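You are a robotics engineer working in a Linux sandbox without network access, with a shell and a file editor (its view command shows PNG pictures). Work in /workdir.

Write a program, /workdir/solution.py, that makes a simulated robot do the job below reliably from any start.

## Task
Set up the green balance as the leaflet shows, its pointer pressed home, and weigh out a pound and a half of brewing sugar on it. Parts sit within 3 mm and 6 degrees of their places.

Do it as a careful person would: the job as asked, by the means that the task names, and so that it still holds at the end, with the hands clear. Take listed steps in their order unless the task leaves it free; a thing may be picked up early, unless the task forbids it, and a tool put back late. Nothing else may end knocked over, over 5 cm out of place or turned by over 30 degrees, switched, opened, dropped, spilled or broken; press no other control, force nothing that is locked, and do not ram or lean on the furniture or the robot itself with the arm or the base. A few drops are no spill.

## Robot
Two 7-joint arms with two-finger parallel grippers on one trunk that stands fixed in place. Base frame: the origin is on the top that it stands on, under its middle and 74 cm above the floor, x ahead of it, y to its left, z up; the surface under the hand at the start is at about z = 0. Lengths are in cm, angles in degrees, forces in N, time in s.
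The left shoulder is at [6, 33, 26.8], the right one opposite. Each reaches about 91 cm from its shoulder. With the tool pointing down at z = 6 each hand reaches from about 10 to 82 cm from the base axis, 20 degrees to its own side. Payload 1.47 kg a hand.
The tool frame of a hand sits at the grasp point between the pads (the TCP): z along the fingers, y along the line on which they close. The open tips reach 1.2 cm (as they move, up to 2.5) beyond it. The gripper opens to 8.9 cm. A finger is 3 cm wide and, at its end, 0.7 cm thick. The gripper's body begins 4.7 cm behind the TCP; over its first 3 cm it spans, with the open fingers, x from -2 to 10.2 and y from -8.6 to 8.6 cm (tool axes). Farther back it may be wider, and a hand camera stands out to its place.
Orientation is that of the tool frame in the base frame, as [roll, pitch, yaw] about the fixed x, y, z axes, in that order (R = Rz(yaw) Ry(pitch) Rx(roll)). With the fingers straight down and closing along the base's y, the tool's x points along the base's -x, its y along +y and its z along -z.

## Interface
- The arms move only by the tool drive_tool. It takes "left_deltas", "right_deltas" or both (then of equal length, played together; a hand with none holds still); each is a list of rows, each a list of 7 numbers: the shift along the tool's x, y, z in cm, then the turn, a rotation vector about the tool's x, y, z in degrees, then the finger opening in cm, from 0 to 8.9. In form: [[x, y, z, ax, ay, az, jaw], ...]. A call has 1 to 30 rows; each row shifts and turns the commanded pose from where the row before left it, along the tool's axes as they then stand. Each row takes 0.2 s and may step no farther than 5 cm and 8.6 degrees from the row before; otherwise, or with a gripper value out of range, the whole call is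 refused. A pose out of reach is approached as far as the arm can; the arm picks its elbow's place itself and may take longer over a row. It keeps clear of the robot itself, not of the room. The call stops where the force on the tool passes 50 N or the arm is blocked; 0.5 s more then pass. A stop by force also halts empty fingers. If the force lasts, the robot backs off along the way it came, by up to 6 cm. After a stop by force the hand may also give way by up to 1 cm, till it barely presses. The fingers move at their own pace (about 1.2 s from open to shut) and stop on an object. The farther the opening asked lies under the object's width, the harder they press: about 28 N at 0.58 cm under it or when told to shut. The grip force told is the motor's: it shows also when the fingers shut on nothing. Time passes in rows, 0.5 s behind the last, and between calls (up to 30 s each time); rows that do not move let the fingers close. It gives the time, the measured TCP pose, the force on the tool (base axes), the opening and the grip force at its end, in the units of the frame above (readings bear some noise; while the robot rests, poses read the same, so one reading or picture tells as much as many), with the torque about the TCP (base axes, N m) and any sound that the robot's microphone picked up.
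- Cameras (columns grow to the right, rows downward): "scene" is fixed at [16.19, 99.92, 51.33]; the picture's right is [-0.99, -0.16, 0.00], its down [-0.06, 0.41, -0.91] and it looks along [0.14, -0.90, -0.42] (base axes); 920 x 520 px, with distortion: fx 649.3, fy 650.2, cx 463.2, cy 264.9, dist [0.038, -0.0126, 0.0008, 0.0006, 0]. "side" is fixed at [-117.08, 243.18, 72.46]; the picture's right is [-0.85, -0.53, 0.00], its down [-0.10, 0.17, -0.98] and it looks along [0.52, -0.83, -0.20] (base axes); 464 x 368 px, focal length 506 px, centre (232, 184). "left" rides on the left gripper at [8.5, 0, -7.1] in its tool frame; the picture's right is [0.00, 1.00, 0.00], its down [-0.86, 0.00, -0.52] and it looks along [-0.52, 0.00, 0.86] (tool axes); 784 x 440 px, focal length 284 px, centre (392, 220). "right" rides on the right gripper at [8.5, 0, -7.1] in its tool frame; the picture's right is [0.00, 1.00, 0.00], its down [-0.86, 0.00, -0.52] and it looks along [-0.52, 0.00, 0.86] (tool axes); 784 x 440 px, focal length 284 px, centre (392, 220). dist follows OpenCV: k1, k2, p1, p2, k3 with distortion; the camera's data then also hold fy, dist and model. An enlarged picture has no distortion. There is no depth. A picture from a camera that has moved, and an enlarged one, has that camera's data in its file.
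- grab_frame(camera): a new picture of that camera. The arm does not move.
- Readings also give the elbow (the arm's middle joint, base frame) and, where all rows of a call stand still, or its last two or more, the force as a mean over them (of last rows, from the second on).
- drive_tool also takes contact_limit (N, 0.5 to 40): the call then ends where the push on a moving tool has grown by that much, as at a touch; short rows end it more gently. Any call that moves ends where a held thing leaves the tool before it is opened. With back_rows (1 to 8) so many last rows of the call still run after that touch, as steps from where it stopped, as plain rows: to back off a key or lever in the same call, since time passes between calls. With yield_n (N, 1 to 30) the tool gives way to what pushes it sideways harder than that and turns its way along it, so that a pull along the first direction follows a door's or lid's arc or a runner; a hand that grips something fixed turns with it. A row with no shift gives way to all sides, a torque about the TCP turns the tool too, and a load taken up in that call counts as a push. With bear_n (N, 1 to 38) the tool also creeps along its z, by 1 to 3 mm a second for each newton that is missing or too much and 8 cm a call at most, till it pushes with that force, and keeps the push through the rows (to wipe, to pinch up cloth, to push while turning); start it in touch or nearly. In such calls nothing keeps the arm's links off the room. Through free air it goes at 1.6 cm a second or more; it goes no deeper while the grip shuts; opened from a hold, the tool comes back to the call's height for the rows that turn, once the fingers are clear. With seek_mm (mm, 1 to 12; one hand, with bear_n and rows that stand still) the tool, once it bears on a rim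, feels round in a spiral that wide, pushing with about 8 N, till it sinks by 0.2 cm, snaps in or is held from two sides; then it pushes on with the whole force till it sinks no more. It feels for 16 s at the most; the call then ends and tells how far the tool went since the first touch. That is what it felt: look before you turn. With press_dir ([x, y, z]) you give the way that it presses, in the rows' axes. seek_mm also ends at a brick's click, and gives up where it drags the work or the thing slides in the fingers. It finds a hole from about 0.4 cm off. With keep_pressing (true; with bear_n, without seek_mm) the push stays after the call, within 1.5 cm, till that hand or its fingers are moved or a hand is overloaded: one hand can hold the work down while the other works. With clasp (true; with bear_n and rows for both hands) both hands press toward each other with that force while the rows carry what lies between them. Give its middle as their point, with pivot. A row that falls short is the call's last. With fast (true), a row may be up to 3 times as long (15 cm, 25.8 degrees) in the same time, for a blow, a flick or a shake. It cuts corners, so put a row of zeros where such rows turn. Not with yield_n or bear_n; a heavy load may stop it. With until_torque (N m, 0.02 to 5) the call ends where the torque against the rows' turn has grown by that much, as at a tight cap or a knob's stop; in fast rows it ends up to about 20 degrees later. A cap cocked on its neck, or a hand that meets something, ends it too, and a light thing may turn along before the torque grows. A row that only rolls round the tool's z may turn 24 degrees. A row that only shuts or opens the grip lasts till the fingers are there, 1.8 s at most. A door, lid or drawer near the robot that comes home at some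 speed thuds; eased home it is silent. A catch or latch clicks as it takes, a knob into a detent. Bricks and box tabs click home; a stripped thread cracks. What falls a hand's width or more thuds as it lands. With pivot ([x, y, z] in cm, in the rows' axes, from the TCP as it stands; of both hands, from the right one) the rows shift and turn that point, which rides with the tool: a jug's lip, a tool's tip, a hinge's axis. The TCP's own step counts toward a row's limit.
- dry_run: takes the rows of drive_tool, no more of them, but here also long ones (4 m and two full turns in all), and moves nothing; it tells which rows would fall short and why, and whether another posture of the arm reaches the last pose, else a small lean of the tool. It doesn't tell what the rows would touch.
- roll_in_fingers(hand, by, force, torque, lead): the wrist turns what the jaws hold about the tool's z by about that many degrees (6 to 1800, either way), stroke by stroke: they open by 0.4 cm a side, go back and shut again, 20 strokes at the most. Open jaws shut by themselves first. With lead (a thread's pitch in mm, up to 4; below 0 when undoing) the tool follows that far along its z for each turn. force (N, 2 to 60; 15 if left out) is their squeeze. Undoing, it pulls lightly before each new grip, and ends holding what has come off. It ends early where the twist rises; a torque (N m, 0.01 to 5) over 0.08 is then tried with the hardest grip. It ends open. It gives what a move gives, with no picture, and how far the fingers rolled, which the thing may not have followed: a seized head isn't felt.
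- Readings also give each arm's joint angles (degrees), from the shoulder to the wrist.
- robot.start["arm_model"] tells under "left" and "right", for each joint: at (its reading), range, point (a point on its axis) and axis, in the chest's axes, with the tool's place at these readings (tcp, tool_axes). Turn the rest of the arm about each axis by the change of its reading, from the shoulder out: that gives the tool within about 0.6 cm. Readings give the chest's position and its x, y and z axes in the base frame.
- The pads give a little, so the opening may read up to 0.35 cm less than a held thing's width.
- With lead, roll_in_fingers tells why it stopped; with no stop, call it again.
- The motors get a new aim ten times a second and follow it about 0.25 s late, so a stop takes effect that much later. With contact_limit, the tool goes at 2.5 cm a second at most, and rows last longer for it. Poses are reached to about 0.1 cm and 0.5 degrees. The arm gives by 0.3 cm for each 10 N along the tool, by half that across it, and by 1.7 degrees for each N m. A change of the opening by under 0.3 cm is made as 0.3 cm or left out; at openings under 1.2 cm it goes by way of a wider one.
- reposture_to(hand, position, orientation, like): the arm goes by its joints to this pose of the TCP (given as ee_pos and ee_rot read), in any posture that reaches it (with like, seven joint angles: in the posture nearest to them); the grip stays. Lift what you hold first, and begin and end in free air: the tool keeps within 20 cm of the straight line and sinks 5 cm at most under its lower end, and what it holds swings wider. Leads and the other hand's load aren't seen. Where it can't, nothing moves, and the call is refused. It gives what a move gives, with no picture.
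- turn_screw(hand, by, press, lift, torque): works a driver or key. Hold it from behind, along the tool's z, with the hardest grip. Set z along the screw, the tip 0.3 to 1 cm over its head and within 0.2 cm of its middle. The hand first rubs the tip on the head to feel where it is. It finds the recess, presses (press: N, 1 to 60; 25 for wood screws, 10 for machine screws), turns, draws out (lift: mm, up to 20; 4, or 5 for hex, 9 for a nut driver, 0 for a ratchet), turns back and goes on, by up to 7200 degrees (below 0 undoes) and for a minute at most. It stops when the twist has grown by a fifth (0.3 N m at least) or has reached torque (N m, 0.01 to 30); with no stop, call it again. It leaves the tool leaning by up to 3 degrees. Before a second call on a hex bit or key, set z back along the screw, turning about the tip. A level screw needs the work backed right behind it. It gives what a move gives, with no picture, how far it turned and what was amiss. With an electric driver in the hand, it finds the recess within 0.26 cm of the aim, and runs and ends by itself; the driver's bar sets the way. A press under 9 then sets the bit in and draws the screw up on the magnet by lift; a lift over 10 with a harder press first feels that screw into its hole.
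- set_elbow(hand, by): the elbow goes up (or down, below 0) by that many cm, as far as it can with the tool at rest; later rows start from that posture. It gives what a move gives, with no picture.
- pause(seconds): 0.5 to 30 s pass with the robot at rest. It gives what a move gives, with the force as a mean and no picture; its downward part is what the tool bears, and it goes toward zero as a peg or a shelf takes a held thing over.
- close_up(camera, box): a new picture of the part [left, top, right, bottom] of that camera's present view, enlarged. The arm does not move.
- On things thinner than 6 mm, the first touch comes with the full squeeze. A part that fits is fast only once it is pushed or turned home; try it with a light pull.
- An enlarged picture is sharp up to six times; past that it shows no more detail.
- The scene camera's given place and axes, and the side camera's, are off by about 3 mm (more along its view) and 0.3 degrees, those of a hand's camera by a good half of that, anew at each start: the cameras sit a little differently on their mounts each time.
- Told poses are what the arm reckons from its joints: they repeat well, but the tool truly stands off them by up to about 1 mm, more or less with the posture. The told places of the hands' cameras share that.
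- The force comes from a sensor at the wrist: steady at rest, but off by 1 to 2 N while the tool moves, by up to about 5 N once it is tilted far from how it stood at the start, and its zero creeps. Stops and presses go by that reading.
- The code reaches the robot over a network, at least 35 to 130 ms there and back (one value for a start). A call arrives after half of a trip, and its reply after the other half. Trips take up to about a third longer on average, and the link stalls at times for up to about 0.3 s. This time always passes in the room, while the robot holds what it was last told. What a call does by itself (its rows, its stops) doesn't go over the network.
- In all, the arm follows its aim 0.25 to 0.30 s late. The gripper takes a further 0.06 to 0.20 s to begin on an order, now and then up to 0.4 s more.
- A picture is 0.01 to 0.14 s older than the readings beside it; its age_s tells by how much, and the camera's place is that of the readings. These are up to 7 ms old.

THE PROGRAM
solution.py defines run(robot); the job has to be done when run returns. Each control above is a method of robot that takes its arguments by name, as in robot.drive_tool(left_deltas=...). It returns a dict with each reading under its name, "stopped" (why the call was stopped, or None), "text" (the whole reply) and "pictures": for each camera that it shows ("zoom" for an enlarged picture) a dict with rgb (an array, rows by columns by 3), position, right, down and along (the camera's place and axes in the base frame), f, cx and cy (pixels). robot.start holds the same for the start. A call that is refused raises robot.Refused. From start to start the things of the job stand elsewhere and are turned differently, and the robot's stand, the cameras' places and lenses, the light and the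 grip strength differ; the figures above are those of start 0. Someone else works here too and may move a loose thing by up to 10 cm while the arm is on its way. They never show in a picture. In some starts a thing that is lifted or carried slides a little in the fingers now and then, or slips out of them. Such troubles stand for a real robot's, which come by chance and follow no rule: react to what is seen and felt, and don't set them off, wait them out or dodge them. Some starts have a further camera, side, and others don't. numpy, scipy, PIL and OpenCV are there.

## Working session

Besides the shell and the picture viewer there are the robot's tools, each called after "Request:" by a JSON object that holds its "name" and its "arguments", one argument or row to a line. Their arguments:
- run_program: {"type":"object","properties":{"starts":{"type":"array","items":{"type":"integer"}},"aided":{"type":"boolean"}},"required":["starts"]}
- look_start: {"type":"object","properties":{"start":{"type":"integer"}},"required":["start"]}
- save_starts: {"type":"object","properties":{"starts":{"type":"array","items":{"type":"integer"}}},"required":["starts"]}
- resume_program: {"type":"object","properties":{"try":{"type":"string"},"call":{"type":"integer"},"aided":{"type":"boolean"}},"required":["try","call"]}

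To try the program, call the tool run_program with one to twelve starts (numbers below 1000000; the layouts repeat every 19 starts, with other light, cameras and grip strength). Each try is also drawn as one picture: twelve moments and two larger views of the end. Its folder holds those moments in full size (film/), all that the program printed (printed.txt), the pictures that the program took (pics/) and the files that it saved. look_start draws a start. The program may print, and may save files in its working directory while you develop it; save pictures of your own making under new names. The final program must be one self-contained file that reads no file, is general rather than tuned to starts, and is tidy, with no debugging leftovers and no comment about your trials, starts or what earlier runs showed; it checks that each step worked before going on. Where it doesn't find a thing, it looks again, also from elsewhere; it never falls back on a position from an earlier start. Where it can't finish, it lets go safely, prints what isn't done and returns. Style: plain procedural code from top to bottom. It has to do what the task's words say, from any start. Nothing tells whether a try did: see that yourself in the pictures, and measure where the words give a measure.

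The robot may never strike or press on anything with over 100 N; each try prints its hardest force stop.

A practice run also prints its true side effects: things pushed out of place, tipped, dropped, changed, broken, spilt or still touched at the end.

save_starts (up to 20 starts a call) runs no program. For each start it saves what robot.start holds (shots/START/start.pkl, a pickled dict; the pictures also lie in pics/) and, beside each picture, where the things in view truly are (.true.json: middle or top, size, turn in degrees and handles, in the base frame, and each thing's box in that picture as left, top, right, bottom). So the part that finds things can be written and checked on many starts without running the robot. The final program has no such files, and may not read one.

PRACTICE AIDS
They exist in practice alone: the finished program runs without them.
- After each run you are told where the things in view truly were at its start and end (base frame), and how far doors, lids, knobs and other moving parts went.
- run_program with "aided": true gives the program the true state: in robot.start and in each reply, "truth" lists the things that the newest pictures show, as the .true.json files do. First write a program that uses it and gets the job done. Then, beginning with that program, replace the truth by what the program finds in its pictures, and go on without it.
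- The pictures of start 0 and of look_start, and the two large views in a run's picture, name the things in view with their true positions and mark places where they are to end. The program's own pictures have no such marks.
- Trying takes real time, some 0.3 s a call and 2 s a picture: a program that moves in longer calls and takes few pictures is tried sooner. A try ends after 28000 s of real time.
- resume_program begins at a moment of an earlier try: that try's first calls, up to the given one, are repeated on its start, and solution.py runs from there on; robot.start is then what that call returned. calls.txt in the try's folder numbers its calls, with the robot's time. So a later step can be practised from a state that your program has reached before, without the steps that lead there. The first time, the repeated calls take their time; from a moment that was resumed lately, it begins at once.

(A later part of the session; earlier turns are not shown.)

```bash
cd /workdir && cat src/g_plan.py; cat dev/ed.py dev/build.py dev/replay.py dev/harvest.py dev/hs.py dev/t_hs.py dev/u.py dev/pics.py dev/t_plan.py
```

```text
# ---------------------------------------------------------------------------------------------
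# Choosing grasps
# ---------------------------------------------------------------------------------------------

SQUEEZE, RELEASE = 0.55, 0.9
EASY, HARD = 7.0, 14.0


def strain(hand, poses):
    """How awkward each pose is for the arm."""
    lean = np.degrees(np.arccos(np.clip(-poses[..., 2, 2], -1, 1)))
    out = wrist(hand, poses)
    return ((lean / 45) ** 2 + HARD * (lean > 75) + 0.5 * ramp(poses[..., 2, 0], 0, -0.5)
            + 4 * ramp(length(out[..., :2], axis=-1), 22, 12)
            + 4 * ramp(length(out, axis=-1), 56, 68)
            + 3 * ramp(np.abs(twist_of(hand, poses)), 145, 178))


def tightness(distance, least, roomy):
    return 3 * ramp(distance, roomy, least) ** 2 + HARD * (distance < least)


def grasps(sort, pose):
    """The ways to take the part as it lies, with the finger tips above its underside: a cost, the
    grip's width and the hand's pose."""
    floor = carried(pose, sort.shape.points)[:, 2].min()
    for choice in sort.grips:
        point, closing = carried(pose, choice.point), pose[:3, :3] @ choice.closing
        aheads = turn(np.outer(range(0, 360, 10), closing)) @ pose[:3, 0 if choice.closing is Z else 2]
        for ahead, side in itertools.product(aheads[aheads[:, 2] < -0.3], (1, -1)):
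            across = np.cross(side * closing, ahead)
            axes = np.column_stack([across, side * closing, ahead])
            sag = 1.35 * abs(across[2]) + (choice.width / 2 + 1) * abs(closing[2])
            for rank, (depth, offset) in enumerate(choice.bites):
                tips = point + depth * ahead + np.copysign(offset, across[2] + 1e-6) * across
                if tips[2] - sag > floor:
                    yield (choice.cost + 1.5 * rank / len(choice.bites), choice.width,
                           frame(tips - tip(choice.width) * ahead, axes))


def crowding(state, pose, openings, obstacles, roomy):
    """The cost of having the hand at the pose, from how near it comes to anything."""
    cost = 0.0
    for opening in openings:
        if cost < HARD:
            hand = placed(hand_shape(opening), pose)
            floor = tightness((hand.points[:, 2] - ground(state, hand.points)).min(), 0.04, 0.16)
            cost = max(cost, floor + (floor < HARD and tightness(gap(hand, obstacles), 0.06, roomy)))
    return cost


def way_out(moving, pose, obstacles, least):
    """The cheapest first step for the moving shape from the pose to free air, with its cost."""
    steps = [4 * Z, -5 * pose[:3, 2]] + [0.7 * Z + 5 * spoke for spoke in spokes(45, 360)]
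    best = (np.inf, None)
    for step, cost in zip(steps, [0, 0.2] + [1] * 8):
        if cost < best[0]:
            distance = min(gap(placed(moving, shifted(pose, shift)), obstacles)
                           for shift in (step / 2, step, step + 2 * Z, step + 4 * Z, step + 7 * Z))
            best = min(best, (cost + tightness(distance, least, least + 0.5), step), key=lambda way: way[0])
    return best


def loaded_hand(part, plan):
    return joined([hand_shape(plan.width), placed(part.kind.shape, plan.hold)])


def in_reach(state, hand, pick, place):
    """Whether the arm can go from where it is through the pick to the place."""
    stand_aside(state, OTHER[hand])
    poses = [tool(state, hand)]
    for pose in (pick, place):
        above = shifted(pose, max(8, 20 - pose[2, 3]) * Z)
        poses += [*arc(hand, poses[-1], above, 15, 45), pose, above]
    try:
        reply = state.robot.dry_run(**{hand + "_deltas": rows_through(poses, OPEN)})
    except state.robot.Refused:
        return False
    return "fall short" not in reply["text"]


def pick_cost(state, part, plan, body, obstacles):
    """The cost of having the jaws round the part's body, and how far to open them for it."""
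    best = (np.inf, OPEN)
    if gap(hand_shape(plan.width), [placed(part.kind.shape, plan.hold)]) < -0.15:
        return best
    for margin, cost in ((2.2, 0), (1, 0.5), (3.4, 1)):
        opening = min(OPEN, plan.width + margin)
        if cost < best[0] and gap(placed(hand_shape(opening), plan.pick), [body]) > 0.12:
            cost += crowding(state, plan.pick, (plan.width, opening), obstacles, 0.7)
            best = min(best, (cost, opening))
    return best


def place_cost(state, plan, place, obstacles):
    """The cost of letting go at the place and rising from it, and of hiding the part's foot from
    the other hand's camera there."""
    cost = crowding(state, place, (plan.width, plan.width + RELEASE), obstacles, 0.3)
    for height in (2, 5) if cost < HARD else ():
        cost = max(cost, crowding(state, shifted(place, height * Z), (plan.width + RELEASE,),
                                  obstacles, 0.3))
    if cost < HARD and plan.goal[2, 3] > PIVOT[2]:
        eye = (inverse(place) @ lookout(state, OTHER[plan.hand]) @ CAMERA)[:3, 3]
        cost += 2 * hidden(eye, carried(plan.hold, ring(0.7, 0.5, 6)), hand_shape(plan.width)).mean()
    return cost


def plan_move(state, part, pose, goals, limit, ignored=()):
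    """The cheapest way to take the part from the pose to one of the goals (each a cost and a
    pose), or None if all cost more than the limit. There is a cost for each hand, grasp and goal;
    the dear checks are made one by one on whichever is still the cheapest."""
    body, middle = placed(part.kind.shape, pose), carried(pose, part.kind.middle)
    on_balance = body.points[:, 2].min() > 7 and pose[2, 2] > 0.95
    obstacles = {hand: surroundings(state, hand, part, *ignored) for hand in SIDES}
    grip_costs, widths, picks = map(np.array, zip(*grasps(part.kind, pose)))
    goal_costs, ends = map(np.array, zip(*goals))
    places = ends @ (inverse(pose) @ picks)[:, None]
    marks = (places * np.sqrt(np.arange(2, 18)).reshape(4, 4)).sum(axis=(2, 3)) + widths[:, None]
    costs = np.array([
        (grip_costs + strain(hand, picks))[:, None] + goal_costs + strain(hand, places)
        + np.abs(twist_of(hand, places) - twist_of(hand, picks)[:, None]) / 500
        + 1.5 * (hand != nearer_hand(state, middle))
        + max(0, -side * carried(inverse(state.balance), middle)[1]) / 10
        for hand, side in SIDES.items()])
    openings, ways, judged, misses = {}, {}, np.zeros(costs.shape, bool), 0
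    while costs.min() < limit and misses < 20:
        side, grasp, goal = np.unravel_index(costs.argmin(), costs.shape)
        hand, place = list(SIDES)[side], places[grasp, goal]
        plan = SimpleNamespace(hand=hand, width=widths[grasp], pick=picks[grasp], goal=ends[goal],
                               hold=inverse(picks[grasp]) @ pose, cost=costs[side, grasp, goal],
                               depth=0.6, slack=0.9, approach=np.zeros(3),
                               opening=openings.get((hand, grasp)))
        if plan.opening is None:
            cost, openings[hand, grasp] = pick_cost(state, part, plan, body, obstacles[hand])
            costs[side, grasp] += cost
        elif not judged[side, grasp, goal]:
            same = np.abs(marks - marks[grasp, goal]) < 1e-7
            costs[side, same] += place_cost(state, plan, place, obstacles[hand])
            judged[side, same] = True
        elif (hand, grasp) not in ways:
            cost_in, way_in = way_out(hand_shape(plan.opening), plan.pick, obstacles[hand] + [body], 0.05)
            cost_up, way_up = ((0, 4 * Z) if on_balance
                               else way_out(loaded_hand(part, plan), plan.pick, obstacles[hand], -0.2))
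            costs[side, grasp] += cost_in + cost_up
            ways[hand, grasp] = way_in, way_up
        elif in_reach(state, hand, plan.pick, place):
            plan.way_in, plan.way_up = ways[hand, grasp]
            return plan
        else:
            misses += 1
            costs[side, (np.abs(picks - plan.pick)[:, None, :3, :3].max(axis=(2, 3)) < 0.15)
                  & (np.abs(places - place)[..., :3, :3].max(axis=(2, 3)) < 0.3)] = np.inf
    return None


def seat_goals(state, part):
    """The poses in which the part may be let go at its seat."""
    depth = part.seat.mouth - part.seat.place[2]
    return [(4 * (lift / depth) ** 2, seat_pose(state, part) @ frame(lift * Z, turn(angle * Z)))
            for angle in part.kind.turns for lift in part.seat.lifts]


def room_at(state, part, points):
    """How far the other things are from the points and from the air above them."""
    others = joined(bodies(state, part) + [state.room, ROBOT])
    return np.min([distances(points + z * Z, others) for z in (0.2, 1.5, 8)], axis=0)


def free_spots(state, part):
    """Roomy places on the board or the table to set the part down, best first."""
    points = carried(state.balance, corners(range(-8, 30, 2), range(-52, 45, 2), [0]))
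    radius = part.kind.size.max() / 2
    edges = np.array([ground(state, points + (radius + 0.5) * spoke) for spoke in spokes(90, 360)])
    points = (points + edges[0, :, None] * Z)[(edges == edges[0]).all(axis=0)]
    room = room_at(state, part, points) - radius
    reach = np.min([length((points - shoulder)[:, :2], axis=1) for shoulder in SHOULDERS.values()], axis=0)
    scores = np.minimum(room, 7) - length(points - part.last_seen, axis=1) / 12 + np.minimum(reach, 36) / 4
    spots = []
    for index in np.argsort(-scores):
        if room[index] > 1 and all(length(points[index] - spot) > 8 for spot in spots):
            spots.append(points[index])
    return spots[:3]


def resting_goals(sort, spot, up, yaws=ROUND):
    """Poses of the part at rest on the spot with its direction `up` upward."""
    middle = spot + abs(sort.size @ up) / 2 * Z
    return [(0, frame(middle, turn(yaw * Z) @ turn(swing(up, Z))) @ frame(-sort.middle)) for yaw in yaws]


def can_lift(state, part, limit, ignored=()):
    return plan_move(state, part, part.pose, [(0, shifted(part.pose, 20 * Z))], limit, ignored)


def plan_relay(state, part):
    """A move to a pose on the bench from which the part is easier to take to its seat."""
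    sort, spots = part.kind, free_spots(state, part) if can_lift(state, part, HARD) else []
    for spot in spots if among(Z, sort.rests) else ():
        plan = plan_move(state, part, part.pose, resting_goals(sort, spot, Z), EASY)
        if plan:
            return plan
    sides = [side * up for up in sort.rests if up is not Z for side in (1, -1)]
    for spot, heading in itertools.product(spots if sides else (), (180, 135, 225, 90, 270)):
        up = max(sides, key=lambda side: part.pose[2, :3] @ side)
        goals = resting_goals(sort, spot, up, [heading - bearing(turn(swing(up, Z)) @ Z)])
        plan = plan_move(state, part, part.pose, goals, HARD)
        if plan and plan_move(state, part, plan.goal, seat_goals(state, part), EASY):
            return plan
    return None


def plan_clearing(state, part):
    """Another part of the job that is in this one's way, and a move that sets it aside."""
    others = [other for other in state.things if other.seat and other.pose is not None
              and not other.seated and other is not part]
    for other in sorted(others, key=lambda other: length(other.last_seen - part.last_seen))[:3]:
        if can_lift(state, part, HARD, [other]):
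            for spot in free_spots(state, other):
                plan = plan_move(state, other, other.pose, resting_goals(other.kind, spot, Z), HARD)
                if plan:
                    return other, plan
    return part, None


def plan_nudge(state, part):
    """A stroke of the finger tips, from behind the part, that pushes it towards more room."""
    body, pushes = placed(part.kind.shape, part.pose), np.array(spokes(30, 360))
    foot = np.r_[part.last_seen[:2], body.points[:, 2].min() + 0.3]
    room = room_at(state, part, foot + 4 * pushes) + state.random.uniform(0, 1, len(pushes))
    for push in pushes[np.argsort(-room)[:7]]:
        if gap(placed(body, frame(2 * push + 0.5 * Z)), bodies(state, part) + [state.room]) > 0:
            behind = foot - np.outer(np.arange(0.5, 12, 0.6), push)
            behind = behind[distances(behind + 0.4 * Z, body) > 0.2][:4]
            strokes = kind(body, [grip(point, spoke, 0.0, ((0, 0), (0, 1.35)), index / 2)
                                  for index, point in enumerate(behind) for spoke in spokes(15)])
            plan = plan_move(state, thing_of(part.name, strokes), frame(), [(0, frame(5 * push))],
                             HARD, [part])
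            if plan:
                return plan
    return None


def sub(f,a,b,n=1):
    p=f if f.startswith('/') else f'/workdir/src/{f}.py';s=open(p).read();assert s.count(a)>=1 and (n is None or s.count(a)==n),(f,a,s.count(a));open(p,'w').write(s.replace(a,b))
def fn(f,name,new):
    import re
    p=f'/workdir/src/{f}.py';s=open(p).read();m=re.search(r'^def '+name+r'\(.*?(?=^\n\n|\Z)',s,re.S|re.M);assert m,name
    open(p,'w').write(s[:m.start()]+(new.strip('\n')+'\n'+s[m.end():] if new else s[m.end()+2:]))
import glob,sys
src=''.join(open(f).read() for f in sorted(glob.glob('/workdir/src/[a-y]_*.py'))).rstrip()+'\n'
open('/workdir/dev/sol.py','w').write(src)
if len(sys.argv)>1:
    open('/workdir/solution.py','w').write(src+''.join('\n\n'+open(f'/workdir/dev/{n}.py').read() for n in sys.argv[1:] if n!='final'))
import os,sys,io;os.environ['REPLAY']='1'
from u import *
class Done(Exception): pass
class Fake:
    class Refused(Exception): pass
    def __init__(s,run,until):
        s.start,s.calls=pickle.load(open(glob.glob(f'/workdir/runs/{run}/rec.pkl')[0],'rb'));s.i=0;s.until=until
    def __getattr__(s,n):
        def call(**k):
            if s.i>=min(len(s.calls),s.until): raise Done('end of recording')
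            m,kk,r=s.calls[s.i];s.i+=1
            if m!=n: raise Done(f'diverged {m} {n}')
            if r is None: raise s.Refused('x')
            return {**r,'pictures':{c:{**p,'rgb':cv2.imdecode(p['rgb'],1)} for c,p in r['pictures'].items()}}
        return call
def replay(run,first=0,until=10**9,own=True):
    """own: use the run's own solution.py; returns its module namespace"""
    src=open(f'/workdir/runs/{run}/solution.py').read() if own else open('/workdir/dev/sol.py').read()+'\n'+open('/workdir/dev/dbg.py').read()
    M={};open('/tmp/rp.py','w').write(src);exec(compile(src,'/tmp/rp.py','exec'),M);M['_G'].f=io.StringIO();M['_G'].keep=lambda n:n>=first
    M['run'](Fake(run,until));return M
# replays a run with its own code and stores the arguments of every search
import sys,copy
from replay import *
def harvest(run):
    src=open(f'/workdir/runs/{run}/solution.py').read()
    M={};exec(compile(src,'/tmp/rp.py','exec'),M);G=M['_G'];G.f=io.StringIO();G.keep=lambda n:False
    out=[];s0=M['search'];cache={}
    def pack(v):
        if id(v) not in cache: cache[id(v)]=(v,cv2.imencode('.png',np.clip(v.rgb*100,0,65535).astype(np.uint16)//25*25)[1])
        return dict(pose=v.pose,told=v.told,focal=v.focal,centre=v.centre,hands=v.hands,rgb=cache[id(v)][1])
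    def search(state,th,views,hints=()):
        e=dict(run=run,call=len(G.calls),name=th.name,balance=state.balance,room=state.room,things=[(t.pose,t.seated) for t in state.things],views=[pack(v) for v in views],hints=list(hints),truth=G.truth)
        e['res']=r=s0(state,th,views,hints);out.append(e);return r
    M['search']=search;M['run'](Fake(run,10**9));pickle.dump(out,open(f'/workdir/dev/h_{run}.pkl','wb'));print(run,len(out),G.f.getvalue().split('\n')[-5][:100])
if __name__=='__main__':
    for r in sys.argv[1:]: harvest(r)
from u import *
import pickle
def load(run): return pickle.load(open(f'/workdir/dev/h_{run}.pkl','rb'))
def unpack(e):
    S=SimpleNamespace(things=kit(),balance=e['balance'],room=e['room'],random=np.random.default_rng(0))
    for t,(p,s) in zip(S.things,e['things']): note(t,p);t.seated=s
    V=[]
    for d in e['views']:
        v=SimpleNamespace(**d);v.rgb=cv2.imdecode(d['rgb'],-1).astype(np.float32)/100;v.maps=colour_maps(v.rgb);V.append(v)
    return S,[t for t in S.things if t.name==e['name']][0],V
KEY={'pan':'brass pan','weight dish':'dish'}
def tr(e,th,P=None):
    key='brewing' if 'brewing' in th.name else 'granul' if 'granul' in th.name else KEY.get(th.name,th.name)
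    c=[t for t in e['truth'] if key in t['name']]
    return c and min(c,key=lambda t:0 if P is None else length(t['centre']-carried(P,th.kind.middle)))
from hs import *
L=[];r0=sol.refined
def rf(*a):
    r=r0(*a);L.extend(r);return r
sol.refined=rf
for run in sys.argv[1:]:
  for e in load(run):
    S,th,V=unpack(e);L.clear();P=search(S,th,V,e['hints']);t=tr(e,th,P)
    sc=np.array([max([d.score for d in L if d.flat == f], default=0) for f in (True, False)])
    tilt=None if P is None else length(swing(P[:3,2],Z))
    d=None if P is None or e['res'] is None else length(carried(P,th.kind.middle)-carried(e['res'],th.kind.middle))
    if d is None or d>.15 or sc[0]<sc[1]+.03 or sc.max()<.55: print(run,e['call'],len(V),th.name[:10],sc,'tilt',tilt and round(tilt),t and t['tilt'],'d',d and round(d,2),flush=True)
import sys,os,json,time;sys.path.insert(0,'/workdir/dev')
os.system('python /workdir/dev/build.py')
from v import *
import sol
from sol import *
np.set_printoptions(precision=2,suppress=True,linewidth=170)
STS=(19,21,22,24,26,29,31,33,34,35,36,37)
def toolof(r,h): return frame(r[h+'_ee_pos'],Rotation.from_euler('xyz',r[h+'_ee_rot'],degrees=True).as_matrix())
def mkview(e,white,mount=np.eye(4)):
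    v=view_of(e['pic'],white,mount);v.hands=[placed(hand_shape(round(e['read'][h+'_width'],1)),toolof(e['read'],h)) for h in SIDES if h+'_width' in e['read']];return v
def trueB(d): return np.array([t for e in d.values() for t in e['truth'] if t['name']=='balance beam'][0]['centre'])*[1,1,0]
def whiteof(e,B):
    v=view_of(e['pic'],np.ones(3),np.eye(4));g=B+corners(np.arange(-10,20),np.arange(-38,38),[.9]);c=sampled(v,v.rgb,g[in_frame(v,g)])+1;return np.median(c/c[:,1:2],0)
def draw(v,shapes,im=None,col=(255,0,255),blockers=[],up=1):
    if im is None: im=cv2.resize(gam(np.clip(v.rgb,0,255),.8),None,fx=up,fy=up,interpolation=cv2.INTER_CUBIC)
    for sh in shapes:
        rays=sh.points-v.pose[:3,3];f=np.einsum('nfk,nk->nf',sh.faces,rays)<0
        k=(f[:,0]!=f[:,1])|(f.all(1)&(sh.faces.prod(1).sum(1)<.5));k[k]=~hidden(v.pose[:3,3],sh.points[k],joined([sh]+blockers));k&=in_frame(v,sh.points)
        for a,b in zip(pixels(v,sh.points[k]-sh.tangents[k]*.2),pixels(v,sh.points[k]+sh.tangents[k]*.2)):
            cv2.line(im,tuple((((a+.5)*up-.5)*16).astype(int)),tuple((((b+.5)*up-.5)*16).astype(int)),col,1,cv2.LINE_AA,4)
    return im
NAMES=[('granulated',pack_kind('blue',9.6))]+[('brewing',pack_kind('orange',11.8))]*3+[('brass pan',pan_kind()),('dish',dish_kind()),('one-pound',weight_kind(2.9,2.5)),('half-pound weight',weight_kind(2.3,2)),('quarter',weight_kind(1.8,1.7)),('pointer',pointer_kind()),('plate',plate_kind())]
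def truepose(t,k):
    R=turn(Z*(t['yaw']+(90 if k.size[0]!=k.size[1] and abs(k.size[0]-k.size[1])>1 else 0)))
    return frame(t['centre']-R@k.middle,R)
def crop(v,P,r,n=260):
    c=pixels(v,np.array(P,float));px=((P-v.pose[:3,3])@v.pose[:3,2])/v.focal;k=n/2/(r/px)
    M=np.array([[k,0,n/2-k*c[0]],[0,k,n/2-k*c[1]]]);w=SimpleNamespace(**vars(v));w.rgb=cv2.warpAffine(v.rgb,M,(n,n),flags=cv2.INTER_CUBIC);w.focal=v.focal*k;w.centre=v.centre*k+M[:,2];return w
def shot(v,body,bl,r,n=260,scale=.2):
    w=crop(v,body.points.mean(0),r,n);im=draw(w,[body],blockers=bl+v.hands);l=probes(v,body,bl,scale)
    for i,j in zip(*np.nonzero(l.strengths>.5)):
        p=pixels(w,l.points[i]+l.normals[i]*l.offsets[j]);cv2.circle(im,tuple((p*16).astype(int)),16,(0,255,0) if l.strengths[i,j]>2 else (0,160,255),-1,cv2.LINE_AA,4)
    return im
# usage: pics.py run first last [cols] [scale] : montage of the pictures taken by those calls
from rec import *
from v import mont,gam
s,c=rec(sys.argv[1]);a,b=int(sys.argv[2]),int(sys.argv[3])
L=[(i+1,gam(cv2.imdecode(p['rgb'],1),.8)) for i,(n,k,r) in enumerate(c) if a<=i+1<=b and r for p in r['pictures'].values()]
mont([l[1] for l in L],int((sys.argv+[2])[4]),'m1.png',float((sys.argv+[.7,.7])[5]),[l[0] for l in L])
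from u import *
import pickle
def truth(st):
    T={}
    for f in glob.glob(f'/workdir/shots/{st}/pics/*.true.json'):
        for t in json.load(open(f))['things']: T[t['name'],tuple(np.round(t['centre']))]=t
    return list(T.values())
KEY={'pan':'brass pan','weight dish':'dish'}
def mkstate(st):
    T=truth(st);B=np.array([t for t in T if t['name']=='balance beam'][0]['centre'])*[1,1,0]
    S=SimpleNamespace(things=kit(),tilt=0,random=np.random.default_rng(0),balance=frame(B),robot=SimpleNamespace(dry_run=lambda **k:{'text':''},Refused=KeyError))
    S.room=placed(joined([LEAFLET,box('',[41,60],[-90,90],[-5,90],30),box('',[-90,90],[-80,-62],[-5,90],30)]),S.balance);sol.tool=lambda s,h:lookout(s,h)
    for th in S.things:
        key='brewing' if 'brewing' in th.name else 'granul' if 'granul' in th.name else KEY.get(th.name,th.name)
        c=[t for t in T if key in t['name']]
        if c:
            t=c[0];T.remove(t);k=th.kind
            if t['tilt']>60:
                R=turn(Z*(t['yaw']-90*(key=='pointer')))@turn(Y*90);P=frame(t['centre']-R@k.middle,R)
            else: P=truepose(t,k)
            note(th,P if 'plate' in th.name else laid_flat(S,k,P))
    return S
hs=lambda P:'lean %.0f@%.0f cam %.0f'%(length(swing(Z,-P[:3,2])),bearing(-P[:3,2]),bearing(P[:3,0]))
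if __name__=='__main__':
  for st in map(int,sys.argv[1:]):
    S=mkstate(st);print('==',st)
    for th in S.things:
        if not th.seat: continue
        take_handiest(S,th)
        if th.pose is not None:
            t=time.time();p=plan_move(S,th,th.pose,seat_goals(S,th),HARD)
            d=lambda p:p and '%s %.1f w%.1f o%.1f pick %s place %s z%.2f in %s up %s'%(p.hand[0],p.cost,p.width,p.opening,hs(p.pick),hs(p.goal@inverse(p.hold)),p.goal[2,3],p.way_in.round(0),p.way_up.round(0))
            if not p or p.cost>1.5 or time.time()-t>5: print(th.name[:10],'%.0fs'%(time.time()-t),d(p))
            if not p or p.cost>EASY:
                t=time.time();q=plan_relay(S,th);print('   relay %.0fs'%(time.time()-t),d(q),q and q.goal[:3,3])
                if not q and not p: t=time.time();q=plan_nudge(S,th);print('   nudge %.0fs'%(time.time()-t),d(q),q and q.goal[:3,3]);o,q=plan_clearing(S,th);print('   clear',o.name,d(q))
        th.seated=True;note(th,seat_pose(S,th));tip_beam(S,tilt_with(S))
```

View /workdir/start0/pics/000_scene.png

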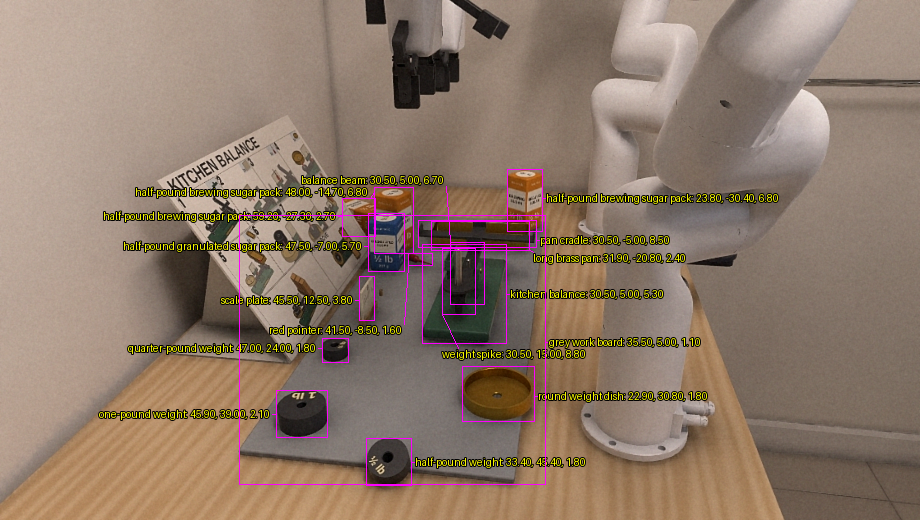

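```bash
cd /workdir && ls runs | tail -12; cat runs/012_start50/log.txt | cut -c1-220 | head -120
```

```text
011_start43
011_start44
011_start49
011_start51
012_start39
012_start45
012_start50
012_start52
012_start53
012_start55
012_start56
012_start57
[19] balance True [30.24 14.93  0.  ] 0.47 0.47 0.47 0.48 0.48 0.48 {'left': array([1.06, 1.  , 0.95]), 'right': array([1.05, 1.  , 0.97])}
[53] cal right [0.17 0.21 0.19] [-0.   -0.08  0.08] skew [-0.33 -0.04 -0.  ] yaw 0.01 0.57
[85] cal left [-0.08 -0.11  0.2 ] [-0.02 -0.02  0.1 ] skew [-0.28 -0.   -0.  ] yaw -0.13 0.57
[85] walls [array([-1., -0.,  0., 42.]), array([-0. ,  1. ,  0. , 63.5])]
[85]  search pan [21.56 -5.33  2.4 ] tilt 0 yaw -178 sup [0.68 0.65]  5s
[85]  search first pack o [38.93 -2.87  6.8 ] tilt 0 yaw 82 sup [0.78 0.68]  4s
[85]  search second pack  [ 25.45 -18.95   6.8 ] tilt 0 yaw 14 sup [0.67 0.61]  4s
[85]  search third pack o [ 38.81 -34.59   2.55] tilt 90 yaw -104 sup [0.65 0.61]  4s
[85]  search pack of gran [47.27  2.91  5.7 ] tilt 0 yaw 90 sup [0.7  0.63]  3s
[85]  search weight dish [24.9  36.35  1.75] tilt 0 yaw -94 sup [0.72 0.67]  4s
[85]  search one-pound we [27.3  49.48  2.15] tilt 0 yaw -76 sup [0.83 0.73]  6s
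[85]  search half-pound w [41.74 47.68  1.9 ] tilt 0 yaw 75 sup [0.9  0.79]  6s
[85]  search quarter-poun [46.82 33.95  1.75] tilt 0 yaw -13 sup [0.9  0.81]  6s
[85]  search scale plate [45.3  22.38  3.93] tilt 1 yaw -0 sup [0.21 0.76]  7s
[85]  search pointer [49.85 28.68  1.63] tilt 90 yaw -146 sup [0.59 0.49]  2s
[96]  search scale plate [45.29 22.4   3.83] tilt 1 yaw 180 sup [0.16 0.86] err [-0.21 -0.1   0.03] true tilt 0 yaw -90.0 2s
[98]  plan scale plate 0s left cost 0.0 w 0.4 open 2.6 pick [45.26 22.4   6.21] lean 1@166 cam -90 place [33.04 14.92 13.68] lean 0@87 cam -90 goal [33.04 14.92  8.4 ] in [0. 0. 4.] up [0. 0. 4.]
[111]  pick True 0.80 [-0.01  0.01  0.  ] w 0.41 26.0
[117]  hold 0.61 0.59 0.85 0.85 shift [-0.03 -0.01 -0.01] [-0.1 -0.  -0.1] err [-0.32 -0.05  0.1 ] true tilt 0 yaw -90.0
[121]  lower short 0.09 of 1.20 F [-0.1, 0.2, 3.3] off [-0.04  0.03]
[137]  seat_error 0.08 0.62 0.55 0.51 0.92 0.91 [-0.02 -0.    0.  ] [33.02 14.92 11.3 ] tilt 0 yaw -0 err [-0.28 -0.08  0.  ] true tilt 0 yaw -90.0
[137] == scale plate True t=251
[148]  search pointer [49.88 28.7   1.63] tilt 90 yaw -146 sup [0.69 0.6 ] err [-0.12 -0.1  -0.07] true tilt 85 yaw 110.0 1s
[149]  MOVED? quarter-pound weight 0.48
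[160]  search quarter-poun [46.81 33.92  1.75] tilt 0 yaw -63 sup [0.86 0.77] err [-0.19 -0.08 -0.05] true tilt 0 yaw -90.0 1s
[161]  plan pointer 1s left cost 4.1 w 0.5 open 2.7 pick [49.07 28.15  3.96] lean 40@-146 cam 34 place [29.63 12.69 11.33] lean 50@-105 cam -105 goal [30.24 14.93  7.55] in [0. 0. 4.] up [0. 0. 4.]
[178]  pick True 0.82 [-0.09  0.07  0.  ] w 0.41 25.0
[188]  hold 0.50 0.51 0.56 0.54 shift [-0.1  -0.03  0.05] [-0. -1.  0.] err [-0.17  0.09  0.04] true tilt 5 yaw -75.0
[192]  lower short 0.04 of 1.05 F [0.0, -0.5, 0.9] off [-0.03  0.01]
[209]  seat_error 0.24 0.61 0.56 0.56 0.72 0.71 [-0.02  0.06  0.12] [30.22 14.99 10.27] tilt 1 yaw -0 err [-0.28 -0.01  0.07] true tilt 0 yaw -76.0
[209] == pointer True t=366
[216]     left [30.68, 14.85, 11.6] F [-1.7, 2.2, 12.0] w 0.91   12
[217]     left [30.68, 14.84, 11.51] F [-3.1, 5.6, 19.2] w 0.91  snap 20
[220] == press True
[234]  search weight dish [24.87 36.35  1.75] tilt 0 yaw -27 sup [0.8  0.75] err [-0.23 -0.05 -0.05] true tilt 0 yaw -4.0 3s
[236]  plan weight dish 1s left cost 0.8 w 0.6 open 2.8 pick [27.11 40.04  4.63] lean 20@-27 cam 153 place [34.16 26.8  12.63] lean 20@-60 cam 120 goal [30.26 24.93  8.9 ] in [0. 0. 4.] up [0. 0. 4.]
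[256]  pick True 0.85 [-0.02 -0.07  0.  ] w 0.36 25.5
[261]  hold 0.53 0.57 0.14 0.27 shift [-0.99  0.04  1.03] [-0.5 -1.8 -0.3] err [-0.42 -0.14 -0.35] true tilt 13 yaw -31.0
[266]  lower short -0.09 of 6.50 F [-1.9, 1.3, -0.3] off [-0.03  0.03]
[288]  seat_error 0.28 0.43 0.49 0.50 0.77 0.77 [-0.03  0.06  0.08] [30.23 24.99  9.13] tilt 0 yaw 2 err [-0.27 -0.01  0.03] true tilt 0 yaw -31.0
[288] == weight dish True t=512
[302]  search pan [21.72 -5.11  2.4 ] tilt 0 yaw 2 sup [0.71 0.66] err [-0.18 -0.01  0.  ] true tilt 0 yaw 92.0 4s
[304]  plan pan 0s right cost 0.5 w 7.4 open 8.9 pick [21.99 -5.1   4.43] lean 10@2 cam -178 place [30.49  4.93 13.13] lean 10@-0 cam 180 goal [30.22  4.93  9.6 ] in [0. 0. 4.] up [0. 0. 4.]
[315]  pick True 0.72 [-0.08 -0.01  0.  ] w 7.44 26.2
[321]  hold 0.25 0.31 0.87 0.87 shift [ 0.07 -0.05 -0.22] [-0.2 -0.1  0.7] err [-0.23 -0.1   0.2 ] true tilt 0 yaw 89.0
[325]  lower short 0.02 of 2.00 F [-0.7, -0.2, -0.2] off [0.06 0.01]
[337]  seat_error 0.40 0.35 0.39 0.44 0.64 0.63 [-0.08 -0.06  0.02] [30.13  4.88 10.42] tilt 1 yaw 0 err [-0.37 -0.12  0.12] true tilt 0 yaw 90.0
[337] == pan True t=599
[351]  search one-pound we [27.29 49.48  2.15] tilt 0 yaw -37 sup [0.83 0.72] err [-0.21 -0.02  0.05] true tilt 0 yaw -127.0 1s
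[353]  plan one-pound we 0s left cost 0.0 w 5.8 open 8.0 pick [27.29 49.48  3.79] lean 0@-127 cam -37 place [30.26 24.93 12.19] lean 0@89 cam -90 goal [30.26 24.93  9.3 ] in [0. 0. 4.] up [0. 0. 4.]
[366]  pick False 0.65 [-0.03  0.01  0.  ] w 7.99 0.1
[379]  search one-pound we [28.77 42.44  2.15] tilt 0 yaw 8 sup [0.71 0.63] err [-0.23 -0.06  0.05] true tilt 0 yaw -128.0 1s
[389]  search one-pound we [28.75 42.43  2.15] tilt 0 yaw 120 sup [0.83 0.72] err [-0.25 -0.07  0.05] true tilt 0 yaw -128.0 1s
[391]  plan one-pound we 0s left cost 0.0 w 5.8 open 8.0 pick [28.75 42.43  3.79] lean 0@-150 cam -30 place [30.26 24.93 12.19] lean 0@-75 cam -75 goal [30.26 24.93  9.3 ] in [0. 0. 4.] up [0. 0. 4.]
[405]  pick True 0.65 [-0.03  0.02  0.  ] w 5.76 21.7
[410]  hold 0.31 0.52 0.71 0.71 shift [-0.06  0.03  0.08] [ 0.  -0.1  0.1] err [-0.23 -0.01 -0.09] true tilt 0 yaw -173.0
[414]    STOP left [30.56, 24.89, 16.49] F [0.2, -0.8, -3.6] w 5.76 row 14 (left changed by as much as was asked; th  
[415]    STOP left [30.58, 24.87, 15.94] F [-0.8, 0.3, -3.5] w 5.76 row 4 (left changed by as much as was asked; the  
[416]    STOP left [30.54, 24.85, 11.63] F [0.2, -0.4, -3.2] w 5.76 row 20 (left changed by as much as was asked; th  
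[416]  lower short 0.06 of 6.10 F [0.2, -0.4, -3.2] off [-0.05 -0.03]
[431]  seat_error 0.40 0.38 0.34 0.44 0.57 0.57 [ 0.02 -0.1   0.07] [30.28 24.83  9.92] tilt 0 yaw -2 err [-0.32 -0.07  0.12] true tilt 0 yaw -172.0
[431] == one-pound weight True t=755
[443]  search half-pound w [41.68 47.64  1.9 ] tilt 0 yaw -53 sup [0.75 0.67] err [-0.22 -0.06  0.  ] true tilt 0 yaw 37.0 1s
[445]  plan half-pound w 0s left cost 0.0 w 4.6 open 6.8 pick [41.68 47.64  3.74] lean 0@-143 cam -38 place [30.26 24.93 13.94] lean 0@101 cam -75 goal [30.26 24.93 11.1 ] in [0. 0. 4.] up [0. 0. 4.]
[458]  pick True 0.63 [-0.03  0.07  0.  ] w 4.44 16.7
[464]  hold 0.48 0.56 0.78 0.78 shift [ 0.06 -0.02  0.49] [ 0.  -0.5  0. ] err [-0.26  0.   -0.03] true tilt 0 yaw 0.0
[468]    STOP left [30.45, 24.99, 14.67] F [0.1, -0.7, -1.3] w 4.44 row 20 (left changed by as much as was asked; th  
[468]  lower short 0.24 of 2.90 F [0.1, -0.7, -1.3] off [-0.05 -0.02]
[483]  seat_error 0.40 0.35 0.33 0.45 0.47 0.47 [-0.04 -0.09  0.08] [30.22 24.84 12.19] tilt 0 yaw -0 err [-0.28 -0.06  0.09] true tilt 0 yaw 0.0
[483] == half-pound weight True t=841
[497]  search first pack o [38.97 -2.87  6.8 ] tilt 0 yaw 81 sup [0.81 0.71] err [-0.23 -0.07  0.  ] true tilt 0 yaw -9.0 2s
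[499]  plan first pack o 0s right cost 0.0 w 5.3 open 7.5 pick [38.97 -2.87 11.23] lean 0@-137 cam 81 place [36.22  4.92 20.33] lean 0@-90 cam 90 goal [36.22  4.92 10.  ] in [0. 0. 4.] up [0. 0. 4.]
[512]  pick True 0.78 [-0.03  0.03 -0.  ] w 5.33 22.0
[516]  hold 0.33 0.24 0.76 0.76 shift [ 0.01  0.02 -0.01] [ 0.  -0.6 -0.1] err [-0.25  0.02  0.04] true tilt 0 yaw 0.0
[520]  lower short 0.09 of 2.60 F [-0.2, -0.4, 2.0] off [-0.04  0.06]
[535]  seat_error 0.16 0.31 0.32 0.46 0.55 0.56 [-0.05 -0.12 -0.09] [36.17  4.8  15.81] tilt 1 yaw 0 err [-0.23 -0.1  -0.09] true tilt 0 yaw 0.0
[535] == first pack of brewing sugar True t=925
[547]  search second pack  [ 25.47 -18.91   6.8 ] tilt 0 yaw 14 sup [0.95 0.82] err [-0.23 -0.11  0.  ] true tilt 0 yaw -165.0 2s
[549]  plan second pack  0s right cost 0.1 w 5.3 open 7.5 pick [ 25.47 -18.91  11.23] lean 0@-24 cam 14 place [30.22  4.93 20.33] lean 0@178 cam -0 goal [30.22  4.93 10.  ] in [0. 0. 4.] up [0. 0. 4.]
[564]  pick True 0.84 [-0.    0.05  0.  ] w 5.28 21.6
[571]  hold 0.29 0.53 0.74 0.73 shift [ 0.13  0.02 -0.08] [0.1 0.8 0.1] err [-0.14 -0.07  0.06] true tilt 0 yaw 180.0
[575]    STOP right [30.44, 5.09, 20.33] F [-0.5, -0.9, -1.5] w 5.28 row 21 (right changed by as much as was asked; t  
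[575]  lower short 0.08 of 2.60 F [-0.5, -0.9, -1.5] off [-0.04  0.1 ]
[593]  seat_error 0.28 0.39 0.40 0.57 0.53 0.46 [-0.19 -0.11 -0.04] [30.02  4.82 15.86] tilt 2 yaw 0 err [-0.28 -0.18 -0.04] true tilt 0 yaw 180.0
[593] == second pack of brewing sugar True t=1019
[605]  search third pack o [ 38.83 -34.61   2.55] tilt 90 yaw -105 sup [0.66 0.63] err [-0.27 -0.21 -0.15] true tilt 90 yaw 165.0 2s
[606]  plan third pack o 0s None
[607]  plan third pack o 0s right cost 0.0 w 5.3 open 7.5 pick [ 37.9  -38.19   3.28] lean 0@-64 cam 75 place [ 37.9  -38.19  23.28] lean 0@-64 cam 75 goal [ 40.31 -28.9   22.55] in [0. 0. 4.] up [0. 0. 4.]
[608]  plan third pack o 0s right cost 4.1 w 5.3 open 7.5 pick [ 39.62 -31.56   3.24] lean 20@-105 cam -105 place [ 41.64 -34.61   2.75] lean 70@135 cam -45 goal [ 42.12 -35.1    0.  ] in [0. 0. 4.] up [0. 0. 4.]
[627]  pick True 0.67 [-0.12  0.27  0.  ] w 5.28 21.9
[636]  hold 0.00 0.00 0.58 0.58 shift [-0.12  0.01 -0.18] [-0.2 -0.  -0.2] err [-0.35  0.02 -0.04] true tilt 0 yaw -135.0
[640]  lower short -0.05 of 0.60 F [-0.1, -2.6, 0.8] off [-0.04 -0.01]
[662]  search third pack o [ 42.26 -35.26   5.9 ] tilt 0 yaw -135 sup [0.83 0.73] err [-0.24 -0.16  0.  ] true tilt 0 yaw -135.0 2s
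[664]  plan third pack o 0s right cost 0.0 w 5.3 open 7.5 pick [ 42.26 -35.26  10.33] lean 0@-170 cam -45 place [24.22  4.94 20.33] lean 0@7 cam -0 goal [24.22  4.94 10.  ] in [0. 0. 4.] up [0. 0. 4.]
[681]  pick True 0.79 [-0.02  0.03  0.  ] w 5.28 21.6
[684]    RSTOP right [42.22, -19.55, 34.97] stopped (right hand): the held thing left the tool; the commanded pose is now the measured one thud
[684]  put_down FAILED
[703]  search third pack o [ 40.25 -34.8    2.55] tilt 90 yaw -104 sup [0.64 0.58] err [-0.25 -0.2  -0.15] true tilt 90 yaw 27.0 2s
[713]  search third pack o [ 40.31 -34.81   2.55] tilt 90 yaw -104 sup [0.68 0.64] err [-0.19 -0.21 -0.15] true tilt 90 yaw 27.0 2s
[714]  plan third pack o 0s None
[715]  plan third pack o 0s right cost 0.0 w 5.3 open 7.5 pick [ 39.44 -38.4    3.28] lean 0@-103 cam 76 place [ 39.44 -38.4   23.28] lean 0@-103 cam 76 goal [ 41.69 -29.07  22.55] in [0. 0. 4.] up [0. 0. 4.]
[716]  plan third pack o 0s right cost 4.1 w 5.3 open 7.5 pick [ 41.05 -31.75   3.24] lean 20@-104 cam -104 place [ 41.64 -34.61   2.75] lean 70@135 cam -45 goal [ 42.12 -35.1    0.  ] in [0. 0. 4.] up [0. 0. 4.]
[735]  pick True 0.64 [-0.04  0.19  0.  ] w 5.28 22.1
[744]  hold 0.00 0.00 0.55 0.55 shift [ 0.06  0.02 -0.17] [ 0.1 -0.7 -0. ] err [-0.3   0.1   0.01] true tilt 0 yaw -45.0
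[748]    STOP right [42.13, -34.73, 2.64] F [-0.2, -3.2, 2.3] w 5.28 row 12 (right changed by as much as was asked; t  
[748]  lower short 0.01 of 0.60 F [-0.2, -3.2, 2.3] off [ 0.02 -0.04]
[770]  search third pack o [ 42.31 -35.35   5.9 ] tilt 0 yaw -45 sup [0.81 0.7 ] err [-0.19 -0.15  0.  ] true tilt 0 yaw -45.0 2s
[772]  plan third pack o 0s right cost 0.0 w 5.3 open 7.5 pick [ 42.31 -35.35  10.33] lean 0@-175 cam -45 place [24.22  4.94 20.33] lean 0@179 cam -0 goal [24.22  4.94 10.  ] in [0. 0. 4.] up [0. 0. 4.]
[789]  pick True 0.81 [-0.02  0.05  0.  ] w 5.28 21.4
[798]  hold 0.26 0.57 0.78 0.78 shift [ 0.01 -0.01  0.02] [-0.2 -0.2 -0.1] err [-0.28 -0.05  0.04] true tilt 0 yaw 0.0
[802]  lower short -0.03 of 3.30 F [-0.6, -1.1, 0.5] off [0.02 0.03]
[820]  seat_error 0.27 0.51 0.48 0.58 0.64 0.55 [ 0.03 -0.21 -0.13] [24.25  4.73 15.07] tilt 2 yaw -0 err [-0.25 -0.27 -0.03] true tilt 0 yaw 0.0
[820] == third pack of brewing sugar True t=1402
[835]  seat_error 0.28 0.43 0.44 0.54 0.66 0.66 [-0.05 -0.04  0.13] [30.19 14.89 10.28] tilt 1 yaw -0 err [-0.31 -0.11  0.18] true tilt 0 yaw -81.0
[840] arm left [ -17   23   46  -70  -58  -62   66 -101   24 -171] [ 25  37  57  51  31  30 173  22 120 155]
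[840] arm right [ -14  -35   48  -14  -51  -15   56 -108   25 -174] [ 24 -20  57  66  34  38 169  47 113 176]
[840] real 1313 cpu 109 repostures 432
```

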